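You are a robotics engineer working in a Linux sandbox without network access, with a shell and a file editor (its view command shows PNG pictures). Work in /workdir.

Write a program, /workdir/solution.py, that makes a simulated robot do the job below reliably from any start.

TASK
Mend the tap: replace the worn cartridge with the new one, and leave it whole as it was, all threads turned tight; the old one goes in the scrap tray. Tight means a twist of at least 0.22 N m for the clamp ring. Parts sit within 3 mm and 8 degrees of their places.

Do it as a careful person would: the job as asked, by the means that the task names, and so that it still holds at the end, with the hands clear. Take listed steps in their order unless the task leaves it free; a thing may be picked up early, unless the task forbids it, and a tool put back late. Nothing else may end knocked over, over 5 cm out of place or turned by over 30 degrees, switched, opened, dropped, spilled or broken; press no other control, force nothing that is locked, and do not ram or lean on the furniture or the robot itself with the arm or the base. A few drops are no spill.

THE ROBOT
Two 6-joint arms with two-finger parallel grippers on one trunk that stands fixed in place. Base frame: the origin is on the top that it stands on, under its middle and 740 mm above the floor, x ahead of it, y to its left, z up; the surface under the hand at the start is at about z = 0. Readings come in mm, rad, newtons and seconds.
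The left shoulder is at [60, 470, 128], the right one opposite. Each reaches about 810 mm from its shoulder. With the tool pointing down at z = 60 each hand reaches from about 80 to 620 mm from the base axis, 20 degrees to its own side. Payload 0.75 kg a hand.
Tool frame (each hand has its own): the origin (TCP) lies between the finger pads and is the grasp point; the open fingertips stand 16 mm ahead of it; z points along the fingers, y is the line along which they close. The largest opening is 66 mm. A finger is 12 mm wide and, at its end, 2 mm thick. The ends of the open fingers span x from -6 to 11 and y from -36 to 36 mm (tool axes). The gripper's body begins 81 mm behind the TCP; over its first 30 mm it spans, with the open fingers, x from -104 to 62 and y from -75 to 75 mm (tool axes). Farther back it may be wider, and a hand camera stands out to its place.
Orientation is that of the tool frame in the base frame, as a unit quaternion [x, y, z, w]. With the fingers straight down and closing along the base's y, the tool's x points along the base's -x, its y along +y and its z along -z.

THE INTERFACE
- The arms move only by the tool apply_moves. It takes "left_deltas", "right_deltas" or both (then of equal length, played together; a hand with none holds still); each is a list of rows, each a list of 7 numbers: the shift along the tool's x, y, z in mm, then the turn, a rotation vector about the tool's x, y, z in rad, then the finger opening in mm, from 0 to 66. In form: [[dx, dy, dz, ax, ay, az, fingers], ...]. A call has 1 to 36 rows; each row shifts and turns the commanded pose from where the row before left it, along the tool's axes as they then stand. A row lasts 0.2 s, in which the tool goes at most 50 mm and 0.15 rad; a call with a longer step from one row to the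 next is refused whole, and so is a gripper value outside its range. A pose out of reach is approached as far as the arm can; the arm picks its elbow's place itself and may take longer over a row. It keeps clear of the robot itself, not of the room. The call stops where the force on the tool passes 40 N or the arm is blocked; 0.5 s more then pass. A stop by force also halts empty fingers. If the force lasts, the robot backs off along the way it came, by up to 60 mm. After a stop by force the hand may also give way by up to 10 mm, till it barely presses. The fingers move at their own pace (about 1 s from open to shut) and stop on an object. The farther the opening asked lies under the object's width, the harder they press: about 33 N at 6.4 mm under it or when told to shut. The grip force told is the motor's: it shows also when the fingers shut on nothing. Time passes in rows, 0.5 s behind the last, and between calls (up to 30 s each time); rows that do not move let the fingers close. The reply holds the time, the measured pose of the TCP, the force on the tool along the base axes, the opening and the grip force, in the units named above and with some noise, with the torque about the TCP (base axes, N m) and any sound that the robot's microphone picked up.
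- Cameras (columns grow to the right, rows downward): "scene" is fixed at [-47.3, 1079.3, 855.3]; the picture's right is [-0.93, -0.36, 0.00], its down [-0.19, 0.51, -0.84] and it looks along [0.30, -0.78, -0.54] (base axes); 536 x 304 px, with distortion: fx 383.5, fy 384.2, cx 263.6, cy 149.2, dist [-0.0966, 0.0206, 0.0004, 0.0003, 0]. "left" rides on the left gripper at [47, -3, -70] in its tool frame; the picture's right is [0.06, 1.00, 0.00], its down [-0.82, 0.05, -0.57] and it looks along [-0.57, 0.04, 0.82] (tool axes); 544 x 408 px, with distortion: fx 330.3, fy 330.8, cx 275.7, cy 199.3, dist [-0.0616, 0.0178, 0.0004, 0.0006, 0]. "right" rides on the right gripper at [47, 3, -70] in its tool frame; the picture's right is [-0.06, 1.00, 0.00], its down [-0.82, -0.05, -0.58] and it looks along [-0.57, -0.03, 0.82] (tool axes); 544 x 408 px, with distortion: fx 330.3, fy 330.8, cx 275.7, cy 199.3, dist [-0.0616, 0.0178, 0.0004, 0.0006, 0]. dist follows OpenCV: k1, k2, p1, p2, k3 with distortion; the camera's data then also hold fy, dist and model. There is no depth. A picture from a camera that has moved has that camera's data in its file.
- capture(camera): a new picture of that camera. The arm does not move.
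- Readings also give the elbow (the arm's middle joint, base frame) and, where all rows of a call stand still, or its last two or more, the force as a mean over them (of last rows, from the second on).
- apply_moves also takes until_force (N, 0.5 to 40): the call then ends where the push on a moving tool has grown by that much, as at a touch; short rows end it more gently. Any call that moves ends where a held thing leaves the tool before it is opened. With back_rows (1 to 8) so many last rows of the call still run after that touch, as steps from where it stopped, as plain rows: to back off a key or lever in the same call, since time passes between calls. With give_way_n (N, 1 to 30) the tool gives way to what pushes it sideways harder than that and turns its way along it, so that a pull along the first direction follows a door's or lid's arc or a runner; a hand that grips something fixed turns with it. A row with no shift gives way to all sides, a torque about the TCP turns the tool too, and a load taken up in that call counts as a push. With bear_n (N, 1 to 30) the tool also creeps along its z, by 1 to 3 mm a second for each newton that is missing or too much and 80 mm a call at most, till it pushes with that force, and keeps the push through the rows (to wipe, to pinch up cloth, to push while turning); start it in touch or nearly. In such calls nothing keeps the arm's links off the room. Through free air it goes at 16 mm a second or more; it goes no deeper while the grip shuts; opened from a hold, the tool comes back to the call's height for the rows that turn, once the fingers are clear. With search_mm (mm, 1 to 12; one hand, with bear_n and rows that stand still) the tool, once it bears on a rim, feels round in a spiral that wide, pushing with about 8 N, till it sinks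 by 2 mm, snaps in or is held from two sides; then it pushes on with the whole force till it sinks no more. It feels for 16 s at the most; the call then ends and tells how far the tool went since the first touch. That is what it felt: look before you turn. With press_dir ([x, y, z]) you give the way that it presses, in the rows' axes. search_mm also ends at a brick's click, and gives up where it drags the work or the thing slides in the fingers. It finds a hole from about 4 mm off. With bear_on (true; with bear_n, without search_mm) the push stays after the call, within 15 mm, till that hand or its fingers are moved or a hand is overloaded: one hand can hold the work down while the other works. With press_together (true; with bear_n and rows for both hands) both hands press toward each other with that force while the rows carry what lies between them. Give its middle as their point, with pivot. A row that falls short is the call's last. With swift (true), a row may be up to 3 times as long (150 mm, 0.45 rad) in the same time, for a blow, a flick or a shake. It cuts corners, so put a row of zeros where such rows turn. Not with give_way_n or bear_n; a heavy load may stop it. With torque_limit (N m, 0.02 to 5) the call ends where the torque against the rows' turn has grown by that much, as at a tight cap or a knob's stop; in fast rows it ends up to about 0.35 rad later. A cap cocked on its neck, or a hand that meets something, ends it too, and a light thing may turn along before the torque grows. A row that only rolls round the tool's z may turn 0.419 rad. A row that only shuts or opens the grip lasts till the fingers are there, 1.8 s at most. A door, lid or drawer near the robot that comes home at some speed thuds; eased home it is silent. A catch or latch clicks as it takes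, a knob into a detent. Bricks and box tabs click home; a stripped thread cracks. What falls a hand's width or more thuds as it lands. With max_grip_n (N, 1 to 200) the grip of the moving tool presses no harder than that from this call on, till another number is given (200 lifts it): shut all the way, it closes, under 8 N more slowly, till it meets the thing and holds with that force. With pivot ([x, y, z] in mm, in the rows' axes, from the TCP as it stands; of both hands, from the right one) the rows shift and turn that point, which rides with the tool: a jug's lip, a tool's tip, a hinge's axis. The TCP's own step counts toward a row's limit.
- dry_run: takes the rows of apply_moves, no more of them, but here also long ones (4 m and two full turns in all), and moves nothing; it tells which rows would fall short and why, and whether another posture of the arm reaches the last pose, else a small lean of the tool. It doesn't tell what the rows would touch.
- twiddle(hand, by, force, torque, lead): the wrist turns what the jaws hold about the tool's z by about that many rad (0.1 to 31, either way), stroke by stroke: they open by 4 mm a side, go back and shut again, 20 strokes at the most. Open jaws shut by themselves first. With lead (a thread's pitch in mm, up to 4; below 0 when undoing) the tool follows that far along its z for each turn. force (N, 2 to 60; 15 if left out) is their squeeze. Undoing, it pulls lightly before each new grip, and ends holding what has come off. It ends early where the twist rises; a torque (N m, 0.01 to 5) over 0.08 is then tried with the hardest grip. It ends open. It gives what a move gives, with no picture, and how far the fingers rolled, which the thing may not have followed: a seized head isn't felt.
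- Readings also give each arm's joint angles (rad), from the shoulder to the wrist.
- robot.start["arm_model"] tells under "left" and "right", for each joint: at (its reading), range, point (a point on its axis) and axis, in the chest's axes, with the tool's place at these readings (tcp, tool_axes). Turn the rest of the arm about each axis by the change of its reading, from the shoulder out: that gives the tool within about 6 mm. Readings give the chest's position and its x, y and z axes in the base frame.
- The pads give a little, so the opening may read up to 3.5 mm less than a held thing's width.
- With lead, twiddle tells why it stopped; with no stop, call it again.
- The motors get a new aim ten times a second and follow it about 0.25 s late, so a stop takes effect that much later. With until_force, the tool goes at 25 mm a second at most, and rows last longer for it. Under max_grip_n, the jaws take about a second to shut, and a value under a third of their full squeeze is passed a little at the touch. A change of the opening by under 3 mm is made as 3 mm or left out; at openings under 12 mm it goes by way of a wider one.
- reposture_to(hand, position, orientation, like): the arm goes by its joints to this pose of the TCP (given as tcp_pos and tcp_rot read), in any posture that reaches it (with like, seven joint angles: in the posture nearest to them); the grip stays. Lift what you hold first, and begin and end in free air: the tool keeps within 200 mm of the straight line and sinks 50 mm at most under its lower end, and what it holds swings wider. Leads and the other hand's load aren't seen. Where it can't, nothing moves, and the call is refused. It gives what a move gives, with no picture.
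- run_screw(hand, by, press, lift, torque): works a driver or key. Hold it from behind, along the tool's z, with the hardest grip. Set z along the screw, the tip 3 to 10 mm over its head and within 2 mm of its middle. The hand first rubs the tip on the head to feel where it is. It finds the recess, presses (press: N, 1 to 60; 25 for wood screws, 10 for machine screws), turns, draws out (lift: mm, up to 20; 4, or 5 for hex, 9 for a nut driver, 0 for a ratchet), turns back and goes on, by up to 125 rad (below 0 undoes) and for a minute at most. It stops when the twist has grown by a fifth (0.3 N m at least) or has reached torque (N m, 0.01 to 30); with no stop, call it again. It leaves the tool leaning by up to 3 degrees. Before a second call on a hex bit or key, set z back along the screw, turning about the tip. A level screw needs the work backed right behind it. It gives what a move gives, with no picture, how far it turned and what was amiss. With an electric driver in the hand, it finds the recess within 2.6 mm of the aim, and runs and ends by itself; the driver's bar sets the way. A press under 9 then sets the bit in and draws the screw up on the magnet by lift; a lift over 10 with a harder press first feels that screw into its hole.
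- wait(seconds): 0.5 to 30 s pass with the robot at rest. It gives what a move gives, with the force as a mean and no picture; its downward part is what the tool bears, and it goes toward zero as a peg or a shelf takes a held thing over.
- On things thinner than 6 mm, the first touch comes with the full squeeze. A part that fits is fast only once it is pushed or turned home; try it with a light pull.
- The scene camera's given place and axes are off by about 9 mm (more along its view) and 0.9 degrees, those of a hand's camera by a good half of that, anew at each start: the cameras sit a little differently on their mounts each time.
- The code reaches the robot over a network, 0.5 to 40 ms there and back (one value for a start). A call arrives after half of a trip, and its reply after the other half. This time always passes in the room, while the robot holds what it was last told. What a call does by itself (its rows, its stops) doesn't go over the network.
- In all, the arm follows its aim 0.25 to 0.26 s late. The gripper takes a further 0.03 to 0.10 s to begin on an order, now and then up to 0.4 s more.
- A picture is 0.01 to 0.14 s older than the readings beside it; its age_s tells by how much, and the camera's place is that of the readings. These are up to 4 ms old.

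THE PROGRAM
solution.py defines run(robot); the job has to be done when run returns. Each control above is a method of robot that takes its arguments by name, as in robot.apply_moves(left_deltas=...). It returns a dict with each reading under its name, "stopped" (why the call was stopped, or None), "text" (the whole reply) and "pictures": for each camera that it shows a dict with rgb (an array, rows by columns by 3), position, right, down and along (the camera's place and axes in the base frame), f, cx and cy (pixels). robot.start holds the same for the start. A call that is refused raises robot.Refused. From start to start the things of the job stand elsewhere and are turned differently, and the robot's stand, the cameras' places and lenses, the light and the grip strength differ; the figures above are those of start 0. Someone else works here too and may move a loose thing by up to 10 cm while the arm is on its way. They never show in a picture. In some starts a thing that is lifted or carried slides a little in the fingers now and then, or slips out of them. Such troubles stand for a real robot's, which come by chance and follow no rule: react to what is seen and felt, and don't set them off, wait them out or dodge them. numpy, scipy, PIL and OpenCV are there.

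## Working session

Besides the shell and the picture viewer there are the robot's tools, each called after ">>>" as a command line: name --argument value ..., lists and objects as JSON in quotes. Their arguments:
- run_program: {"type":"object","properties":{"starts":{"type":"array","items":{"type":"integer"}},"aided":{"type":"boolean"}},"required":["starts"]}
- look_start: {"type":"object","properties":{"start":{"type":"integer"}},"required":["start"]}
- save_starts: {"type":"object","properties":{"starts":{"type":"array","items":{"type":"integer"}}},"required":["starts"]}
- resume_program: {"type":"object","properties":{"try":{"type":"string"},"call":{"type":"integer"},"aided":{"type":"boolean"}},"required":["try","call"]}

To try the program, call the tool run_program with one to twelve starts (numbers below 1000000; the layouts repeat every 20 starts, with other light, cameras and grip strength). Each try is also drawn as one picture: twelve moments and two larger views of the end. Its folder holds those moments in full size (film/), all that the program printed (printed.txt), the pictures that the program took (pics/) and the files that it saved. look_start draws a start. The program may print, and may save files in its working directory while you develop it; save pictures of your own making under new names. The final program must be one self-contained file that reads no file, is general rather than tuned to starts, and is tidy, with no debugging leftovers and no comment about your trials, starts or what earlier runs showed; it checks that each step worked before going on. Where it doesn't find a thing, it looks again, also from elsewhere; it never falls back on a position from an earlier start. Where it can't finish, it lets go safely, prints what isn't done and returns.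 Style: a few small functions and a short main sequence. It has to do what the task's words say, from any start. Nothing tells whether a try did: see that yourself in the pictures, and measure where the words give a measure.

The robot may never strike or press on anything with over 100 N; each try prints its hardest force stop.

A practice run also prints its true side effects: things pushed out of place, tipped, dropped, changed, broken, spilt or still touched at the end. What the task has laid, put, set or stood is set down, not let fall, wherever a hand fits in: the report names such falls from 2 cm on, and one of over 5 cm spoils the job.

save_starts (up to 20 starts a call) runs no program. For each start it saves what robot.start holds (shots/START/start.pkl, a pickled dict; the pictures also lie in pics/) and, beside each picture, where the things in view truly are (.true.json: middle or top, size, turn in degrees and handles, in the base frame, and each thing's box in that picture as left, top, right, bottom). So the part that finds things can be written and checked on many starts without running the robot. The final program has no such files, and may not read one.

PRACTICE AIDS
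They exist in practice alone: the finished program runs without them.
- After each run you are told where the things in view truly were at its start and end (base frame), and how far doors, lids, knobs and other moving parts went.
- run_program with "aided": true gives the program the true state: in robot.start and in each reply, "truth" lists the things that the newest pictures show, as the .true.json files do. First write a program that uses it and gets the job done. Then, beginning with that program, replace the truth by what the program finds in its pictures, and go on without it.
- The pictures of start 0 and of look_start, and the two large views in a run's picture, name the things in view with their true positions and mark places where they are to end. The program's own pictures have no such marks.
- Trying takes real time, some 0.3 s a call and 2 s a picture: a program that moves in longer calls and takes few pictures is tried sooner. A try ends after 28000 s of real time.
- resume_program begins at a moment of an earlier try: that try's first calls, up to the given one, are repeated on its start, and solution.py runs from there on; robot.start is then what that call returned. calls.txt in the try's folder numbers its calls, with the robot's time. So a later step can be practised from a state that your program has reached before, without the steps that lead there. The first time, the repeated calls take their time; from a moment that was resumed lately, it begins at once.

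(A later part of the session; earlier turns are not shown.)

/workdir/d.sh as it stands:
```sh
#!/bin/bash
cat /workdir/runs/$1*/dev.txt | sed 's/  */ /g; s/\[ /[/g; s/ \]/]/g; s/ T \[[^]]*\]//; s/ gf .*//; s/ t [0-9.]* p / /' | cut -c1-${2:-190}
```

```bash
cd /workdir && cat dev/devutil.py dev/rec.py dev/v.py dev/S.py; cat tmp/mp.py; ./d.sh 020_start3 150 | head -330
```

```text
np.set_printoptions(precision=2, suppress=True, linewidth=200)
def show(c): return '%s %s'%(c[:3],np.degrees(c[3:6]))
def st(a,tag=''):
    P=a.pose; yaw=np.arctan2(-P[0,1],P[1,1]); t=turn_of(P[:3,:3]@hand_down((0,0,0),yaw)[:3,:3].T)
    extra=[l for l in a.reply['text'].split('\n') if not l.startswith(('left_','right_','chest','time_s','left joints','right joints'))]
    print(tag,a.side[0],'t',a.reply['time_s'],'p',a.place,'tilt',np.degrees(t[:2]),'yaw %.1f'%np.degrees(yaw),'F',a.force,'T',a.torque,'w',a.width,'gf',a.reply[a.side+'_gripper_force'],*[e.replace('the force on the tool changed by as much as was asked','force').replace("; the commanded pose now lies on the row's line, as far along as the tool got",'') for e in extra])
TAP0=[None]
def tr(robot,*names):
    if robot.truth is None: return
    if TAP0[0] is None: TAP0[0]=np.array([t for t in robot.start['truth'] if t['name']=='chrome shroud'][0]['centre'])*[1,1,0]
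    for t in robot.truth:
        if 'centre' in t and (any(n in t['name'] for n in names) or not names): print('   TRUE',t['name'],np.array(t['centre'])-TAP0[0],'yaw',t['yaw'],'tilt',t['tilt'],t['foot_top_z'],t['size'] if not names else '')
def save_state(*arms):
    import pickle
    pickle.dump(([(a.errors,a.mount,a.sightings) for a in arms],TAP0[0]),open('state.pkl','wb'))
def load_state(blob,*arms):
    import pickle,base64
    S,TAP0[0]=pickle.loads(base64.b64decode(blob))
    for a,s in zip(arms,S): a.errors,a.mount,a.sightings=s
VERB=False
MID={'new':(-1.5,0,33.25),'worn':(-1.5,0,33.25),'lever':(-30,0,18),'shroud':(0,0,23),'ring':(0,0,17),'tray':(0,0,12.5)}
def true_pose(truth,name,tap=None):
    for t in truth or []:
        if name in t['name'] and 'centre' in t:
            return upright(np.array(t['centre'])-(TAP0[0] if tap is None else tap),np.radians(t['yaw']+90))@frame(-np.array(MID[name])),t['tilt']
    return None,None
def tp(robot,name):
    P,t=true_pose(robot.truth,name)
    return 'none' if P is None else '%s yaw %.0f tilt %d'%(P[:3,3].round(1),np.degrees(turn_of(P)[2]),t)
def report(arm,part,what,pose,score):
    truth=getattr(arm.robot,'truth',None); s=''
    if truth and TAP0[0] is not None:
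        T,tilt=true_pose(truth,part.name.split()[0])
        if T is not None: s='ERR %s yaw %.0f | true tilt %d'%((pose[:3,3]+pose[:3,:3]@MID[part.name.split()[0]]-carry(T,MID[part.name.split()[0]])).round(1),np.degrees(wrap(np.arctan2(pose[1,0],pose[0,0])-turn_of(T)[2]))*(len(part.turns)<9),tilt)
    print('  ',what,part.name.split()[0],arm.side[0],'%.2f'%score,pose[:3,3].round(1),'tilt',np.degrees(pose[:2,2]).round(1),s, 'hand %s'%(inverse(arm.pose)@pose)[:3,3].round(1) if what=='held' else '')
def keep(bench,steps):
    import pickle
    n=len(bench.left.robot.log)-1+BASE[0]
    pickle.dump(([(a.errors,a.mount,a.sightings) for a in bench.arms],TAP0[0]),open('state.pkl','wb'))
    pickle.dump(dict(arms=[(a.errors,a.mount,a.sightings,a.opening) for a in bench.arms],tap=TAP0[0],poses=[p.pose for p in bench.parts],bare=np.packbits(bench.bare),tray=bench.tray,left=len(steps),n=n),open('keep_%d.pkl'%n,'wb'))
    print('KEEP',n)
    if len(steps)==8: cv2.imwrite('map.png',np.clip(bench.heights()*.8+30*(bench.heights()>0),0,255).astype(np.uint8)[::-1,::-1]); print('tray',bench.tray,'new',bench.new.pose[:3,3])
BASE=[0];FITS=[];CALLS=[0]
def restore(bench,steps):
    import pickle,base64
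    if 'BLOB' not in globals(): return False
    S=pickle.loads(base64.b64decode(BLOB)); TAP0[0]=S['tap']; BASE[0]=S['n']
    for a,s in zip(bench.arms,S['arms']): a.errors,a.mount,a.sightings,a.opening=s
    for p,q in zip(bench.parts,S['poses']): p.pose=q
    bench.bare=np.unpackbits(S['bare'])[:bench.bare.size].reshape(bench.bare.shape)>0; bench.tray=S['tray']; del steps[:len(steps)-S['left']]
    return True

# ---- dev recorder ----
import pickle as _pk
class _Rec:
    def __init__(s, robot):
        s._r=robot; s.Refused=robot.Refused; s.start=robot.start; s.log=[('start',{},s._slim(robot.start))]; s.truth=None
    def _slim(s,r):
        r=dict(r); r['pictures']={c:{k:v for k,v in p.items() if k!='rgb'} for c,p in r.get('pictures',{}).items()}; return r
    def __getattr__(s,name):
        def f(**kw):
            r=getattr(s._r,name)(**kw); s.log.append((name,kw,s._slim(r))); CALLS[0]=len(s.log)-1
            if name=='capture' and 'truth' in r: s.truth=r['truth']
            if TAP0[0] is None:
                for t in r.get('truth') or []:
                    if t['name']=='chrome shroud': TAP0[0]=np.array(t['centre'])*[1,1,0]
            if r.get('stopped') or r.get('heard'): print('      !!',(r.get('stopped') or '')[:110],r.get('heard') or '')
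            return r
        return f
_run=run
import builtins as _b
def run(robot):
    global print
    for c in ('left','right'): robot.start.setdefault('pictures',{}).setdefault(c,dict(right=[1,0,0],down=[0,1,0],along=[0,0,1],position=[0,0,0]))
    rec=_Rec(robot)
    _f=open('dev.txt','w')
    def print(*a,**k):
        _b.print('[%d]'%(len(rec.log)-1),*a,file=_f,flush=True)
        if str(a[0]).startswith(('Trying','Stopped')): _b.print(len(rec.log)-1,a[0][:90])
    try: _run(rec)
    finally: _pk.dump(rec.log,open('log.pkl','wb')); _pk.dump((FITS,TAP0[0]),open('fits.pkl','wb'))
VERB=True
import glob,sys
sys.path.insert(0,'/workdir/dev')
from data import *
from plot import plot
for f in sorted(glob.glob('/workdir/src/[a-y]_*.py'))+['/workdir/dev/devutil.py']: exec(compile(open(f).read(),f,'exec'))
class FakeRobot:
    def __init__(s,start): s.start=start
def views(run,state='runs/009_start1/state.pkl'):
    log,P=load(run); S,TAP0[0]=pickle.load(open('/workdir/'+state,'rb'))
    start=log[0][2]
    if 'arm_model' not in start: start['arm_model']=pickle.load(open('/workdir/shots/1/start.pkl','rb'))['arm_model']
    for c in ('left','right'): start.setdefault('pictures',{}).setdefault(c,dict(right=[1,0,0],down=[0,1,0],along=[0,0,1],position=[0,0,0]))
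    A={s:Arm(FakeRobot(start),s) for s in('left','right')}
    for a,s in zip(A.values(),S): a.errors,a.mount,a.sightings=s
    out={}
    for p in P:
        a=A[p['cam']]; a.read(p['read']); a.robot.capture=lambda camera:{'pictures':{camera:p}}
        v=a.look(); v.p=p; v.hand=a.pose; v.w=a.width; out[p['call']]=v
    return out
def fits(run):
    log,P=load(run); P={p['call']:p for p in P}; F,tap=pickle.load(open(glob.glob(f'/workdir/runs/{run}')[0]+'/fits.pkl','rb')); out=[]
    for c,n,guess,spread,axes,pose,hand,w in F:
        if c in P and np.ptp([f[5][0,3] for f in F if f[0]==c])==0:
            out.append(dict(run=run,call=c,name=n,guess=guess,spread=spread,axes=axes,p=P[c],args=(pose,hand,w),true=true_pose(P[c]['truth'],n,tap) if tap is not None else (None,None),held=not np.allclose(axes,np.eye(3))))
    return out
def shapes():
    b=Bench(FakeRobot(pickle.load(open('/workdir/shots/1/start.pkl','rb')))); return {p.shape.tag:p.shape for p in b.parts}
import sys;sys.path.insert(0,'/workdir/dev')
from data import *
# mp.py cols scale crop run:call,call ...
ims=[];lab=[];crop=list(map(int,sys.argv[3].split(','))) if ',' in sys.argv[3] else None
if os.path.exists('/workdir/tmp/a.png'): os.remove('/workdir/tmp/a.png')
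for a in sys.argv[4:]:
    run,calls=a.split(':'); log,P=load(run)
    for c in calls.split(','):
        Q=[p for p in P if p['cam'][0]==c[-1]] if c[-1] in 'lr' else P; c=int(c.rstrip('lr'))
        p=min(Q,key=lambda p:abs(p['call']-c+.1)); im=p['rgb'][:,:,::-1]
        if crop: im=im[crop[1]:crop[1]+crop[3],crop[0]:crop[0]+crop[2]]
        ims.append(im); lab.append(run.replace('_start','/')+' %d'%p['call'])
mont(ims,'/workdir/tmp/a.png',int(sys.argv[1]),float(sys.argv[2]),lab)
[2] find_tap right 0.6624261 [351. 90. 0.] [3.27 3.43 1.11] [0.41 -0.26 -0.62]
[4] find_tap left 0.713135 [357. 99. 0.] [-5.5 -1.68 1.68] [0.18 0.1 -0.16]
[6] plate 203 203 4 [9.81 0.52 0.5] [-0.79 1.86 1.5] -0.45 0.19
[6] learn [345.49 92.59 0.03] [-1.84 0. 0.09 0.08 1.86 0.19 -0.01] left [0.48 0.32 0.07] [-0.07 0.13 -0.02]
[8] plate 120 120 2 [-1.61 0.28 0.53] [-0.32 -0.44 -0.01] -0.19 0.12
[8] learn [346.83 92.6 0.05] [-1.67 0. 0.06 0.03 1.78 0.05 0.15] left [-0.57 0.08 0.36] [-0.2 -0.23 0.01]
[11] plate 116 128 1 [-10.25 -3.79 25.85] [0.71 0.53 0.11] 0.27 0.26
[13] plate 181 181 3 [0.09 -1.34 0.4] [0.21 0.13 -0.02] -0.40 0.10
[13] learn [346.49 93.72 0.02] [-1.54 0. 0.02 0.04 1.77 0.19 0.27] left [-0.08 -0.58 0.08] [0.11 0.06 -0.02]
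[17] plate 111 111 2 [1.88 -0.29 0.7] [-0.16 0.03 0.04] -0.42 0.10
[17] learn [346.17 93.74 -0.03] [-1.03 0. 0.01 0.03 1.85 0.15 0.79] left [1.09 0.05 0.48] [-0.08 0.02 0.04]
[21] plate 112 112 2 [1.49 -0.37 0.55] [-0.08 0.12 -0.07] -0.32 0.09
[21] learn [345.84 93.62 -0.06] [-0.86 0. 0.02 0.01 1.9 0.16 0.95] left [0.99 -0.28 0.44] [-0.03 0.08 -0.05]
[25] plate 113 113 2 [0.87 -0.02 0.23] [-0.02 0.01 -0.06] -0.36 0.09
[25] learn [345.76 93.39 -0.09] [-0.8 0. 0.04 -0.02 1.92 0.16 0.99] left [0.69 -0.05 0.19] [0. 0.01 -0.05]
[27] plate 181 183 2 [-1.12 1.35 -1.68] [-0.56 -0.25 0.18] 0.09 0.19
[27] learn [345.14 92.45 -0.04] [-0.95 0. -0.06 0.11 2.07 0. 0.86] left [-0.65 0.27 -1.36] [-0.38 -0.28 0.14]
[32] plate 234 234 2 [-1.4 -12.53 -4.46] [1.4 -0.09 -0.91] 0.23 0.15
[32] learn [350.25 108.78 0.17] [1.28 0. 0.25 0.04 0.79 -1.34 -0.04] left [-0.32 -0.23 -0.76] [0.12 -0.07 0.]
[34] plate 153 153 2 [2.42 4.46 2.71] [-0.61 -0.07 0.22] 0.03 0.14
[34] learn [349.11 104.81 0.22] [0.66 0. 0.14 0.02 0.71 -0.83 0.45] left [0.55 0.95 1.49] [-0.26 -0.24 0.11]
[37] plate 223 223 2 [-1.67 -0.09 0.26] [0.12 -0.47 0.12] 0.17 0.19
[37] learn [351.48 104.69 0.21] [0.36 0. 0.1 0.02 0.5 -0.96 0.68] left [-0.35 0.09 0.12] [0.1 -0.21 0.04]
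[39] plate 132 132 2 [-1.09 -0.42 -1.1] [0.1 -0.32 0.01] 0.11 0.18
[39] learn [352.11 104.63 0.24] [0.26 0. 0.09 0.04 0.44 -0.99 0.77] left [-0.55 -0.21 -0.94] [0.1 -0.25 -0.]
[41] plate 183 193 2 [13.64 -7.98 -7.71] [2.3 1.56 0.55] -0.20 0.22
[41] learn [350.54 106.13 0.34] [0.42 0. 0.14 0.12 0.72 -1.2 0.63] left [11.2 -4.28 -8.3] [2.11 1.34 0.53]
[51] blue [-46.68 -152.25 0.] 46.866722106933594 32.75994110107422 0.3212485845578339
[51] blue [-42.8 -153.39 0.] 46.946624755859375 30.985187530517578 0.2824867481479083
[51] blue [-44.8 -157.3 0.] 34.222801208496094 31.06185531616211 0.3073232371473214
[51] blue [-40.64 -157.28 0.] 40.04974365234375 31.462642669677734 0.3149056838952819
[51] blue [-45.83 -156.35 0.] 33.6849250793457 32.113983154296875 0.3526810673221165
[51] blue [-44. -153.1 0.] 34.45187759399414 25.952329635620117 0.2528680371332433
[51] blue [-43.68 -152.97 0.] 37.07704544067383 31.39461898803711 0.2133968650093152
[51] blue [-47.23 -159.49 0.] 63.4247932434082 32.907230377197266 0.2427445261829851
[51] blue [-46.6 -158.31 0.] 63.48029708862305 33.36526107788086 0.2217264736633191
[51] blue [-47.08 -152.4 0.] 73.5781478881836 33.44753646850586 0.26143708981710806
[51] KEEP 51
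[51] tray [-164.1 -207.44 0.] new [-45.19 -157.22 0.]
[51] BRING lever table left
[55] locate lever l 0.47 [1.3 0.9 139.] tilt [-2.7 0.4] ERR [0.5 0.9 -1.5] yaw 0 | true tilt 2 
[58] settle 3 [-0.16 0.7 -1.34] [-0.03 -0.17 -0.2]
[59] locate lever l 0.45 [0.7 1.3 138.7] tilt [-2. 0.6] ERR [0.1 1.6 -1.4] yaw -0 | true tilt 2 
[61] held lever l 0.44 [0.1 0.7 138.9] tilt [-1. 1.] ERR [-0.2 1. -0.6] yaw -0 | true tilt 2 hand [3.4 -0.4 23.8]
[62] held lever l 0.46 [0.8 1. 138.4] tilt [-2.1 0.4] ERR [0.2 1.2 -1.7] yaw -0 | true tilt 2 hand [2.7 -0.1 24.2]
[63] lift l [2.87 1.04 196.32] tilt [0.14 0.39] yaw -0.0 F [-9.4 12.4 -7.8] w 41.9
[64] held lever l 0.45 [-0. 1. 172.5] tilt [-2.1 0.2] ERR [0.3 1.3 -1.6] yaw -0 | true tilt 2 hand [2.7 -0.1 23.9]
[66] held lever l 0.45 [-23.2 129.8 30.7] tilt [0.1 -0.5] ERR [-0.1 1.3 -2.2] yaw -0 | true tilt 1 hand [2.7 -0.1 24.]
[68] settle 2 [-1.26 -0.19 1.57] [-0.07 0.04 0.12]
[69] lower l [-24.96 129.75 27.7] tilt [0.48 2.64] yaw 0.1 F [1.6 -1.5 4.] w 41.9
[70] lower l [-25.22 130.21 23.9] tilt [0.5 2.63] yaw 0.2 F [1.1 -1.4 3.4] w 41.9
[71] lower l [-24.49 129.44 21.9] tilt [0.39 2.51] yaw 0.1 F [-0.9 0.4 9.2] w 41.9
[72] held lever l 0.47 [-28.1 129.4 -2.] tilt [-0.3 0.2] ERR [-0.2 1.7 -2.2] yaw -0 | true tilt 0 hand [2.5 -0.2 24.]
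[74] KEEP 74
[74] BRING shroud table left
[78] locate shroud l 0.54 [-0.2 0.5 93.3] tilt [0.7 0.7] ERR [0.1 0.8 1.3] yaw -0 | true tilt 0 
[84] settle 6 [-0.1 -0.07 2.94] [-0.04 -0.26 0.02]
[85] locate shroud l 0.51 [-0.2 1.2 92.6] tilt [0.3 0.4] ERR [-0.1 1.3 0.6] yaw -0 | true tilt 0 
[87] held shroud l 0.48 [0.1 1.1 92.4] tilt [0.3 0.6] ERR [0.2 1.3 0.4] yaw -0 | true tilt 0 hand [2.7 -0.4 32.8]
[88] held shroud l 0.48 [0.1 1.1 92.5] tilt [0.2 0.5] ERR [0.2 1.3 0.5] yaw -0 | true tilt 0 hand [2.6 -0.4 32.7]
[89] !! pop
[89] lift l [1.64 -1.02 204.21] tilt [0.72 0.62] yaw -0.1 F [-4.6 5.9 -6.8] w 48.2
[90] held shroud l 0.52 [-1.1 -0.9 171.4] tilt [0.3 -0.] ERR [1. 1.1 0.4] yaw -0 | true tilt 1 hand [2.4 -0.3 32.8]
[92] held shroud l 0.55 [-20.7 219.8 34.5] tilt [-0.1 0.7] ERR [-0.8 2.1 0.5] yaw -0 | true tilt 1 hand [2.3 -0.3 32.8]
[94] settle 2 [-2.02 0.19 -0.29] [-0.2 0.38 -0.09]
[95] lower l [-25.4 220.11 37.44] tilt [0.7 -0.16] yaw 0.0 F [1.9 -1.3 5.] w 48.2
[96] lower l [-26.38 220.98 33.14] tilt [0.72 -0.17] yaw 0.0 F [-0.5 -0.9 8.2] w 48.2
[97] lower l [-24.94 220.15 32.84] tilt [0.49 -0.52] yaw -0.3 F [-3. 1.5 21.4] w 48.2
[98] held shroud l 0.60 [-27.4 220.2 0.2] tilt [-0.2 0.2] ERR [-0.4 1.2 0.2] yaw -0 | true tilt 0 hand [2.7 -0.3 32.6]
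[100] KEEP 100
[100] BRING ring table left
[104] locate ring l 0.47 [-0.1 1.2 100.1] tilt [0. -0.2] ERR [-0.1 1.2 2.1] yaw -0 | true tilt 0 
[105] settle 1 [-0.38 -0.22 1.5] [-0.17 0.42 -0.57]
[106] locate ring l 0.42 [-0. 1.8 99.] tilt [-0. -0.5] ERR [-0. 1.6 1.] yaw -0 | true tilt 0 
[112] stroke l [-1.75 1.63 124.53] tilt [0.06 0.27] yaw 170.9 F [8.1 -13.4 0.8] w 43.0
[119] stroke l [0.25 1.45 129.19] tilt [-0.22 -0.28] yaw 170.6 F [-8.4 11.6 -0.5] w 43.0
[125] stroke l [0.19 1.3 126.88] tilt [0.14 -0.09] yaw 170.2 F [5.6 -6. 9.3] w 43.0
[129] stroke l [-0.44 1.35 127.6] tilt [0.27 0.14] yaw 170.7 F [-2.5 4.4 0.2] w 42.6
[138] pull l [6.71 1.32 130.57] tilt [0.03 -0.31] yaw 0.2 F [-4.1 9.8 -4.9] w 42.0
[139] pull l [6.1 1.08 135.59] tilt [0.14 -0.08] yaw 0.1 F [-5.5 10.1 -5.2] w 42.0
[140] pull l [3.38 -0.25 139.61] tilt [0.26 0.27] yaw -0.1 F [-3.2 7.9 -5.2] w 42.0
[142] held ring l 0.46 [-4.5 -0.5 113.7] tilt [1.7 0.1] ERR [0.1 0.5 0.6] yaw -0 | true tilt 1 hand [7.7 -0.4 26.1]
[143] held ring l 0.47 [-4.7 -0.5 113.8] tilt [2.1 -0.1] ERR [-0.1 1.5 0.7] yaw -0 | true tilt 1 hand [8. -0.4 26.]
[144] lift l [-0.47 -3.92 201.81] tilt [0.38 0.51] yaw -0.8 F [-3.4 5.6 -7.] w 42.0
[145] held ring l 0.51 [-8. -3.9 175.4] tilt [1.4 -0.3] ERR [0.4 1. 0.4] yaw -0 | true tilt 1 hand [7.3 -0.2 26.5]
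[147] held ring l 0.52 [70.6 128.5 41.6] tilt [-1.4 0.8] ERR [-0.8 1.7 0.6] yaw -0 | true tilt 2 hand [7. -0. 26.5]
[148] settle 1 [-0.19 -0.05 -0.99] [-0.16 0.07 0.29]
[149] lower l [67.4 130.2 32.03] tilt [-0.31 -0.68] yaw -1.0 F [1.1 -1.4 3.7] w 42.0
[150] lower l [67.76 129.56 28.24] tilt [-0.42 -0.69] yaw -1.1 F [1.8 -0.6 4.2] w 42.0
[151] lower l [67.86 129.78 27.14] tilt [-0.41 -0.8] yaw -1.0 F [2.8 -3.1 12.7] w 42.0
[152] held ring l 0.54 [61.2 129.7 0.6] tilt [-0.2 -0.] ERR [0.2 1.7 0.6] yaw -0 | true tilt 0 hand [7. -0. 26.4]
[154] KEEP 154
[154] BRING worn cartridge tray left
[157] locate worn l 0.44 [0.8 1. 92.] tilt [-0.4 -0.1] ERR [1.1 0.9 0.3] yaw 0 | true tilt 0 
[158] settle 1 [0.18 -0.42 -1.09] [-0.27 0.4 -0.48]
[159] locate worn l 0.43 [0.2 1.2 92.4] tilt [-0.2 0.1] ERR [0.6 1.2 0.7] yaw 1 | true tilt 0 
[161] held worn l 0.36 [-0.2 1.1 91.5] tilt [0.7 -0.1] ERR [0.7 1. -0.2] yaw -1 | true tilt 1 hand [3.3 -0.2 63.9]
[162] held worn l 0.36 [-0.3 1. 91.5] tilt [0.7 -0.2] ERR [0.6 0.9 -0.2] yaw -1 | true tilt 1 hand [3.3 -0.2 63.9]
[163] lift l [4.98 -1.38 187.62] tilt [0.72 -0.05] yaw 0.5 F [-4.5 5.4 -5.6] w 7.8
[164] held worn l 0.32 [2.2 -0.5 124.] tilt [0.4 -0.8] ERR [0.9 1. -0.7] yaw -1 | true tilt 1 hand [2.9 0.1 63.6]
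[166] held worn l 0.35 [-204. -85.5 32.5] tilt [-0.9 -0.6] ERR [-0. -0.9 1.7] yaw -2 | true tilt 1 hand [2.8 0.2 62.6]
[167] settle 1 [-1.05 1.78 -0.7] [0.13 0.55 -0.61]
[168] lower l [-200.23 -97.68 68.2] tilt [-0.61 -0.37] yaw 2.3 F [-0.3 -1.2 4.2] w 7.8
[169] lower l [-200. -98.67 64.] tilt [-0.61 -0.37] yaw 2.3 F [0.6 -3.2 6.7] w 7.8
[170] lower l [-199.49 -98.99 63.94] tilt [-1.08 -0.16] yaw 2.1 F [1. -4.9 15.4] w 7.8
[171] held worn l 0.36 [-202.7 -99.8 0.7] tilt [0.7 0.5] ERR [0.2 -0.5 1.] yaw -0 | true tilt 0 hand [3.4 0.5 63.2]
[173] BRING worn cartridge tray right
[179] locate worn r 0.37 [-204.1 -97.1 2.] tilt [-0. -0.] ERR [-1.6 -0. 2.2] yaw -1 | true tilt 0 
[182] locate worn r 0.45 [-203.8 -98.7 -0.8] tilt [-0. -0.] ERR [-1.3 -1.7 -0.6] yaw 2 | true tilt 0 
[184] settle 2 [0.4 -0.67 -0.11] [-0.26 0.1 -0.08]
[185] locate worn r 0.42 [-203.5 -98.9 -1.1] tilt [-0. 0.] ERR [-1. -1.9 -0.9] yaw -0 | true tilt 0 
[187] held worn r 0.32 [-203.4 -100.3 -1.2] tilt [0. 0.4] ERR [-0.9 -2.1 -1.] yaw -1 | true tilt 0 hand [1.2 -0.1 61.6]
[191] held worn r 0.29 [-155.4 -204.3 53.2] tilt [-4.8 -2.9] ERR [-1.6 -2. 1.2] yaw -1 | true tilt 2 hand [-0.7 0.3 58.6]
[192] settle 1 [1.31 1.69 0.32] [-0.13 0.45 0.32]
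[193] lower r [-160.53 -212.07 66.64] tilt [-0.35 3.73] yaw 2.4 F [0.6 2.1 3.9] w 7.8
[194] lower r [-160.6 -211.48 64.75] tilt [-0.25 4.06] yaw 2.5 F [0.6 2. 8.5] w 7.8
[195] lower r [-160.49 -210.48 64.76] tilt [0.21 3.96] yaw 2.4 F [1. 0.8 17.] w 7.8
[196] held worn r 0.25 [-164.5 -210.6 6.1] tilt [0.8 -0.1] ERR [-0.6 -1.7 1.3] yaw 0 | true tilt 4 hand [-0. -0.3 58.8]
[198] KEEP 198
[198] BRING new cartridge tap right
[201] locate new r 0.40 [-45.6 -158. 2.7] tilt [-0. -0.] ERR [-3. 0.6 2.9] yaw -177 | true tilt 0 
[203] key new r 0.45 [-44.5 -158.7 -0.2] tilt [-0. -0.] ERR [-1.8 0.1 0.1] yaw 179 | true tilt 0 
[203] key [0. 0.02 1. 0.]
[206] locate new r 0.21 [-45.8 -158.6 -0.4] tilt [-0. 0.] ERR [-0.4 -1.4 -0.1] yaw 0 | true tilt 0 
[209] settle 3 [-0.68 -0.36 0.31] [0.29 -0.01 -0.07]
[210] locate new r 0.23 [-46.6 -158.7 -2.3] tilt [-0. -0.] ERR [-1.3 -1.4 -2.1] yaw 1 | true tilt 0 
[214] settle 4 [-0.49 0.64 -0.45] [-0.07 -0.02 0.02]
[215] locate new r 0.20 [-46.7 -158.6 -2.4] tilt [-0. 0.] ERR [-1.4 -1.3 -2.1] yaw 1 | true tilt 0 
[217] held new r 0.23 [-46.8 -158.6 -2.5] tilt [-0.3 -0.3] ERR [-1.6 -1.5 -2.3] yaw 0 | true tilt 0 hand [1.7 -0.3 64.1]
[221] held new r 0.22 [-207.8 -96.1 45.3] tilt [3. -1.6] ERR [-1.6 -1. 1.4] yaw -0 | true tilt 1 hand [0.5 -0.7 60.]
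[222] settle 1 [-1.62 -0.75 -2.] [-0.43 0.08 -0.41]
[223] lower r [-208.08 -93.26 66.7] tilt [-0.11 -3.83] yaw -176.9 F [0.1 1.9 4.4] w 7.8
[224] lower r [-207.88 -93.09 62.31] tilt [0.01 -3.83] yaw -176.7 F [-1.2 3.5 8.1] w 7.8
[225] held new r 0.29 [-201.7 -92.5 -0.8] tilt [-3.9 -0.7] ERR [-2.5 -0.8 -1.5] yaw -1 | true tilt 4 hand [2. -0.5 63.4]
[227] BRING new cartridge tap left
[232] locate new l 0.43 [-200.2 -93.3 2.8] tilt [-0. -0.] ERR [-0.7 -1.2 3.1] yaw 0 | true tilt 0 
[234] key new l 0.40 [-199.3 -92.6 0.6] tilt [-0. -0.] ERR [0.2 -0.6 0.9] yaw -0 | true tilt 0 
[234] key [1. 0. 0. 0.33]
[237] locate new l 0.40 [-200.6 -92.6 1.5] tilt [0. -0.] ERR [-1.1 -0.6 1.8] yaw -1 | true tilt 0 
[243] settle 6 [0.65 -0.78 1.06] [0.05 0.02 -0.04]
[244] locate new l 0.40 [-201. -92.2 0.8] tilt [-0. -0.] ERR [-1.5 -0.1 1.1] yaw 1 | true tilt 0 
[246] held new l 0.33 [-201. -92.2 1.2] tilt [0. 0.5] ERR [-1.4 -0.9 1.4] yaw -1 | true tilt 0 hand [2.2 0.4 62.4]
[251] held new l 0.38 [-3. -10.6 152.1] tilt [-0.2 2.3] ERR [0.4 1.8 1.3] yaw -1 | true tilt 2 hand [2.3 0.5 62.]
[257] settle 6 [0.85 0.56 0.5] [0.03 -0.28 -0.05]
[258] wobble l [3.17 1.48 166.75] tilt [-0.66 0.28] yaw 1.3 F [-0.7 0.6 1.7] w 7.8
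[259] held new l 0.38 [0.4 1.1 104.3] tilt [0.6 0.3] ERR [0.3 1.2 0.6] yaw -0 | true tilt 0 hand [2.4 0.3 62.4]
[260] wobble l [3.14 1.4 158.02] tilt [-0.65 0.05] yaw 1.4 F [-0.7 0.9 4.6] w 7.8
[261] held new l 0.35 [0.6 1. 95.8] tilt [0.4 0.3] ERR [0.3 1.1 0.] yaw -0 | true tilt 0 hand [2.5 0.3 62.3]
[262] wobble l [2.77 1.39 154.86] tilt [-1.1 -0.07] yaw 1.6 F [3.4 -5.2 14.9] w 7.8
[263] held new l 0.33 [0.3 1. 92.4] tilt [0.4 0.2] ERR [1. 1. 0.7] yaw -0 | true tilt 0 hand [2.5 0.8 62.4]
[270] settle 4 [-0.16 -0.01 3.49] [-0.02 -0.28 0.11]
[271] lower l [2.35 0.51 151.52] tilt [0.14 0.39] yaw 0.0 F [2.5 -3.1 4.6] w 11.8
[272] lower l [2.36 0.21 151.02] tilt [-0.32 0.16] yaw 0.1 F [3.2 -3.5 15.6] w 12.1
[273] lower l [2.16 0.32 151.02] tilt [-0.89 -0.3] yaw -0.0 F [-0.3 -2.1 20.6] w 12.5
[274] lower l [2.16 0.12 151.02] tilt [-1.12 -0.41] yaw -0.0 F [-1.3 1. 28.7] w 13.1
[277] locate new l 0.47 [0.7 0.7 92.6] tilt [-0.1 0.3] ERR [0.1 0.9 0.9] yaw -0 | true tilt 0 
[277] KEEP 277
[277] BRING ring tap left
[279] locate ring l 0.66 [62.2 129.4 3.] tilt [-0. -0.] ERR [1.2 1.4 3.] yaw -0 | true tilt 0 
[282] locate ring l 0.55 [61.1 129.3 2.1] tilt [-0. -0.] ERR [0.1 1.3 2.1] yaw -0 | true tilt 0 
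[287] settle 5 [0.04 -0.07 -0.75] [-0.16 0.21 -0.3]
[288] locate ring l 0.54 [61. 129.6 0.5] tilt [0. -0.] ERR [0. 1.6 0.5] yaw -0 | true tilt 0 
[290] held ring l 0.53 [61.2 129.6 0.7] tilt [-0.3 0.] ERR [-0.9 1.6 0.7] yaw -0 | true tilt 0 hand [2.3 -0. 27.6]
[294] held ring l 0.49 [-10.3 -0.9 182.5] tilt [-0.7 0.5] ERR [0.5 1.2 0.5] yaw -0 | true tilt 1 hand [2.3 0. 27.8]
[298] settle 4 [-0.14 0.08 -0.5] [0.07 0.02 -0.01]
[299] wobble l [3.36 0.49 149.54] tilt [-0.09 0.39] yaw 0.4 F [-2.8 5.4 -2.1] w 42.2
[300] held ring l 0.46 [0.2 0.1 122.2] tilt [0.8 0.5] ERR [0.4 1.2 1.2] yaw -0 | true tilt 0 hand [3. -0.3 27.3]
[301] wobble l [3.5 -0.87 140.25] tilt [-0.2 0.38] yaw 0.2 F [-1.4 1.5 0.6] w 42.1
[302] held ring l 0.42 [0.8 -0.9 112.7] tilt [0.3 0.1] ERR [-0.1 1.1 0.7] yaw -0 | true tilt 0 hand [2.5 0.1 27.6]
[303] wobble l [2.97 1.42 130.77] tilt [-0.08 0.72] yaw 0.5 F [2.2 -5.4 11.9] w 42.1
[304] held ring l 0.36 [0.3 1.2 103.1] tilt [-0.1 0.4] ERR [0.2 1.3 1.1] yaw -0 | true tilt 0 hand [2.4 -0.2 27.7]
[310] stroke l [-0.14 1.37 123.09] tilt [0.35 0.12] yaw 85.4 F [11.6 -15. 0.8] w 42.6
[315] stroke l [-0.6 0.67 126.12] tilt [-0.06 -0.11] yaw 85.7 F [-2.4 1.3 -0.5] w 42.0
[319] stroke l [-0.41 -0.11 125.29] tilt [-0.3 -0.18] yaw 85.5 F [-0.8 1.2 0.] w 42.0
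[326] stroke l [-0.71 -1.42 127.7] tilt [-0.3 -0.17] yaw 85.4 F [-6.9 7.1 -0.8] w 42.0
[327] !! stopped in row 30 (left hand): the torque grew by the amount asked; the commanded pose is now the measured one 
[328] tight -0.03 l [3.16 1.6 125.37] tilt [-0.11 -0.11] yaw 177.8 F [1.7 -1.3 -0.6] w 42.0
[329] tight 0.05 l [3.19 1.57 125.41] tilt [-0.11 -0.11] yaw 177.8 F [1.9 -1.7 -0.2] w 42.0
[330] tight 0.31 l [3.17 1.5 125.38] tilt [-0.11 -0.11] yaw 177.7 F [-0.1 -0.2 0.4] w 42.0
[331] tight 0.40 l [3.16 1.49 125.38] tilt [-0.11 -0.22] yaw 177.5 F [-1.4 1.3 -0.3] w 42.0
[332] tight 0.52 l [3.17 1.5 125.38] tilt [-0.01 -0.23] yaw 177.1 F [-0.4 -1. -0.1] w 42.0
[335] locate ring l 0.40 [-0.4 1. 98.9] tilt [-0.2 0.1] ERR [-0.4 1. 0.9] yaw -0 | true tilt 0 
[335] KEEP 335
[335] BRING shroud tap left
[338] locate shroud l 0.53 [-26.4 220.8 2.9] tilt [0. -0.] ERR [0.6 1.8 2.9] yaw -0 | true tilt 0 
[341] locate shroud l 0.52 [-26.8 220.4 0.6] tilt [-0. 0.] ERR [0.2 1.4 0.6] yaw -0 | true tilt 0 
[342] settle 1 [-0.36 0.36 1.78] [-0.36 0.07 0.03]
[343] locate shroud l 0.58 [-27.2 220.3 0.4] tilt [-0. 0.] ERR [-0.2 1.3 0.4] yaw -0 | true tilt 0 
[345] held shroud l 0.56 [-27.1 220.5 0.3] tilt [-0.1 0.1] ERR [-0.1 1.6 0.3] yaw -0 | true tilt 0 hand [3.3 -0.2 33.1]
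[349] held shroud l 0.47 [-15.5 -3.6 180.1] tilt [-0.2 0.1] ERR [0.4 1.4 0.1] yaw 0 | true tilt 0 hand [3.2 -0.2 33.1]
[355] settle 6 [0.23 1.13 0.89] [-0.15 0.22 -0.04]
[356] wobble l [3.96 0.52 159.67] tilt [0.83 0.28] yaw -0.0 F [1.2 -0.6 5.] w 48.2
[357] held shroud l 0.52 [0.5 0.7 126.5] tilt [0.2 -0.3] ERR [0.6 1.6 0.5] yaw -0 | true tilt 1 hand [3.3 -0.3 33.2]
[358] wobble l [4.06 0.43 148.08] tilt [0.95 0.4] yaw 0.1 F [-2.3 2.7 2.1] w 48.2
[359] held shroud l 0.52 [0.5 0.7 114.9] tilt [0.4 -0.4] ERR [0.7 1.5 -0.1] yaw 0 | true tilt 1 hand [3.3 -0.3 33.2]
[360] wobble l [3.57 0.27 135.56] tilt [1.07 0.4] yaw 0.5 F [-1.1 0.2 3.3] w 48.2
[361] held shroud l 0.48 [-0.2 0.6 102.5] tilt [0.6 -0.5] ERR [0.1 1.4 0.5] yaw -0 | true tilt 1 hand [3.5 -0.3 33.1]
[362] wobble l [3.56 0.48 127.26] tilt [1.07 0.27] yaw 0.2 F [-3. 4.9 3.6] w 48.2
[363] held shroud l 0.48 [-0.2 0.8 94.2] tilt [0.5 -0.5] ERR [0.1 0.6 0.2] yaw 0 | true tilt 1 hand [3.6 -0.3 33.]
[368] settle 2 [-0.56 0.27 0.33] [-0.14 -0.06 -0.2]
[369] lower l [3.24 -0.18 156.37] tilt [0.15 0.06] yaw 0.2 F [0.5 -2.2 4.2] w 34.0
[370] lower l [3.36 -0.7 155.01] tilt [-0.09 -0.06] yaw 0.3 F [0.8 -2.8 16.3] w 34.0
[371] !! snap
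[371] lower l [3.26 0.12 153.99] tilt [-0.54 -0.41] yaw 0.2 F [-0.4 -1.5 20.6] w 34.6
[372] lower l [3.15 -0.08 154.2] tilt [-1.11 -0.75] yaw 0.3 F [-0.6 0.1 28.7] w 35.0
[375] locate shroud l 0.49 [0.1 1. 92.8] tilt [0.7 0.6] ERR [0.4 1.2 0.8] yaw -0 | true tilt 0 
[375] KEEP 375
[375] BRING lever tap left
[377] locate lever l 0.52 [-27.2 129.1 -1.7] tilt [-0. 0.] ERR [0.8 1. -1.7] yaw 0 | true tilt 0 
[380] locate lever l 0.44 [-28.1 129.4 -1.9] tilt [-0. 0.] ERR [-0.1 1.4 -1.9] yaw -0 | true tilt 0 
[383] settle 3 [-0.53 -0.59 0.31] [0.24 0.02 -0.11]
[384] locate lever l 0.50 [-28.2 129.5 -1.8] tilt [-0. 0.] ERR [-0.2 1.4 -1.8] yaw 0 | true tilt 0 
[386] held lever l 0.42 [-28.3 130.1 -1.9] tilt [-0.1 0.4] ERR [-0.3 -0. -1.9] yaw 2 | true tilt 0 hand [2.4 -0.1 22.]
[390] held lever l 0.45 [-11. -4.2 182.9] tilt [-0.9 0.4] ERR [0.7 1.4 -1.6] yaw 0 | true tilt 1 hand [2.3 0.1 22.1]
[392] settle 2 [-0.06 0.1 -0.8] [-0.01 0.1 -0.22]
[393] wobble l [3.68 0.76 174.46] tilt [0.13 0.74] yaw 0.2 F [-7.3 9.3 -3.7] w 42.0
[394] held lever l 0.45 [1. 1. 152.3] tilt [0.5 -0.4] ERR [0.1 1.5 -2.4] yaw -0 | true tilt 1 hand [2.4 0.1 22.2]
[395] wobble l [3.67 1.05 165.49] tilt [0.01 0.96] yaw 0.3 F [-1.8 2.7 3.4] w 42.0
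[396] held lever l 0.46 [0.9 1. 143.4] tilt [0.7 0.1] ERR [0.1 1.7 -2.2] yaw -0 | true tilt 1 hand [2.4 0. 22.1]
[397] wobble l [3.55 1.07 160.45] tilt [-0.32 0.28] yaw 0.3 F [-5.8 7.7 8.6] w 42.0
[398] held lever l 0.47 [0.9 0.8 138.4] tilt [0.2 0.6] ERR [0.9 1.7 -2.5] yaw -0 | true tilt 0 hand [2.6 -0.1 22.]
[403] settle 2 [-0.15 -0.45 2.1] [-0.25 -0.28 0.]
[404] lower l [2.64 0.85 184.] tilt [0.37 0.28] yaw 0.0 F [2.6 -3.5 3.8] w 19.7
[405] lower l [3.45 0.37 182.38] tilt [-0.09 -0.06] yaw 0.1 F [6. -7.3 14.6] w 19.7
[406] lower l [3.35 0.68 182.37] tilt [-0.66 -0.63] yaw 0.1 F [3.1 -5.6 20.] w 19.7
[407] lower l [3.26 0.7 182.47] tilt [-1.24 -1.09] yaw 0.0 F [2.2 -2.4 27.3] w 20.2
[410] locate lever l 0.47 [1.7 0.9 138.9] tilt [-3.2 0.6] ERR [0.7 1.4 -1.8] yaw 0 | true tilt 2 
```

```bash
cd /workdir && ls runs/020_start3 runs/020_start3/film; ls runs | tail -8; cat shots/0/*scene*.true.json 2>/dev/null | head -80 || ls shots/0
```

```text
runs/020_start3:
calls.txt
dev.txt
film
film.png
fits.pkl
keep_100.pkl
keep_154.pkl
keep_198.pkl
keep_277.pkl
keep_335.pkl
keep_375.pkl
keep_51.pkl
keep_74.pkl
log.pkl
map.png
pics
printed.txt
solution.py
state.pkl

runs/020_start3/film:
00_0s.png
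01_26s.png
02_66s.png
03_89s.png
04_116s.png
05_171s.png
06_215s.png
07_302s.png
08_377s.png
09_475s.png
10_657s.png
11_702s.png
016_start1
017_start1
018_start1
019_start3
020_start11
020_start13
020_start3
020_start4
```

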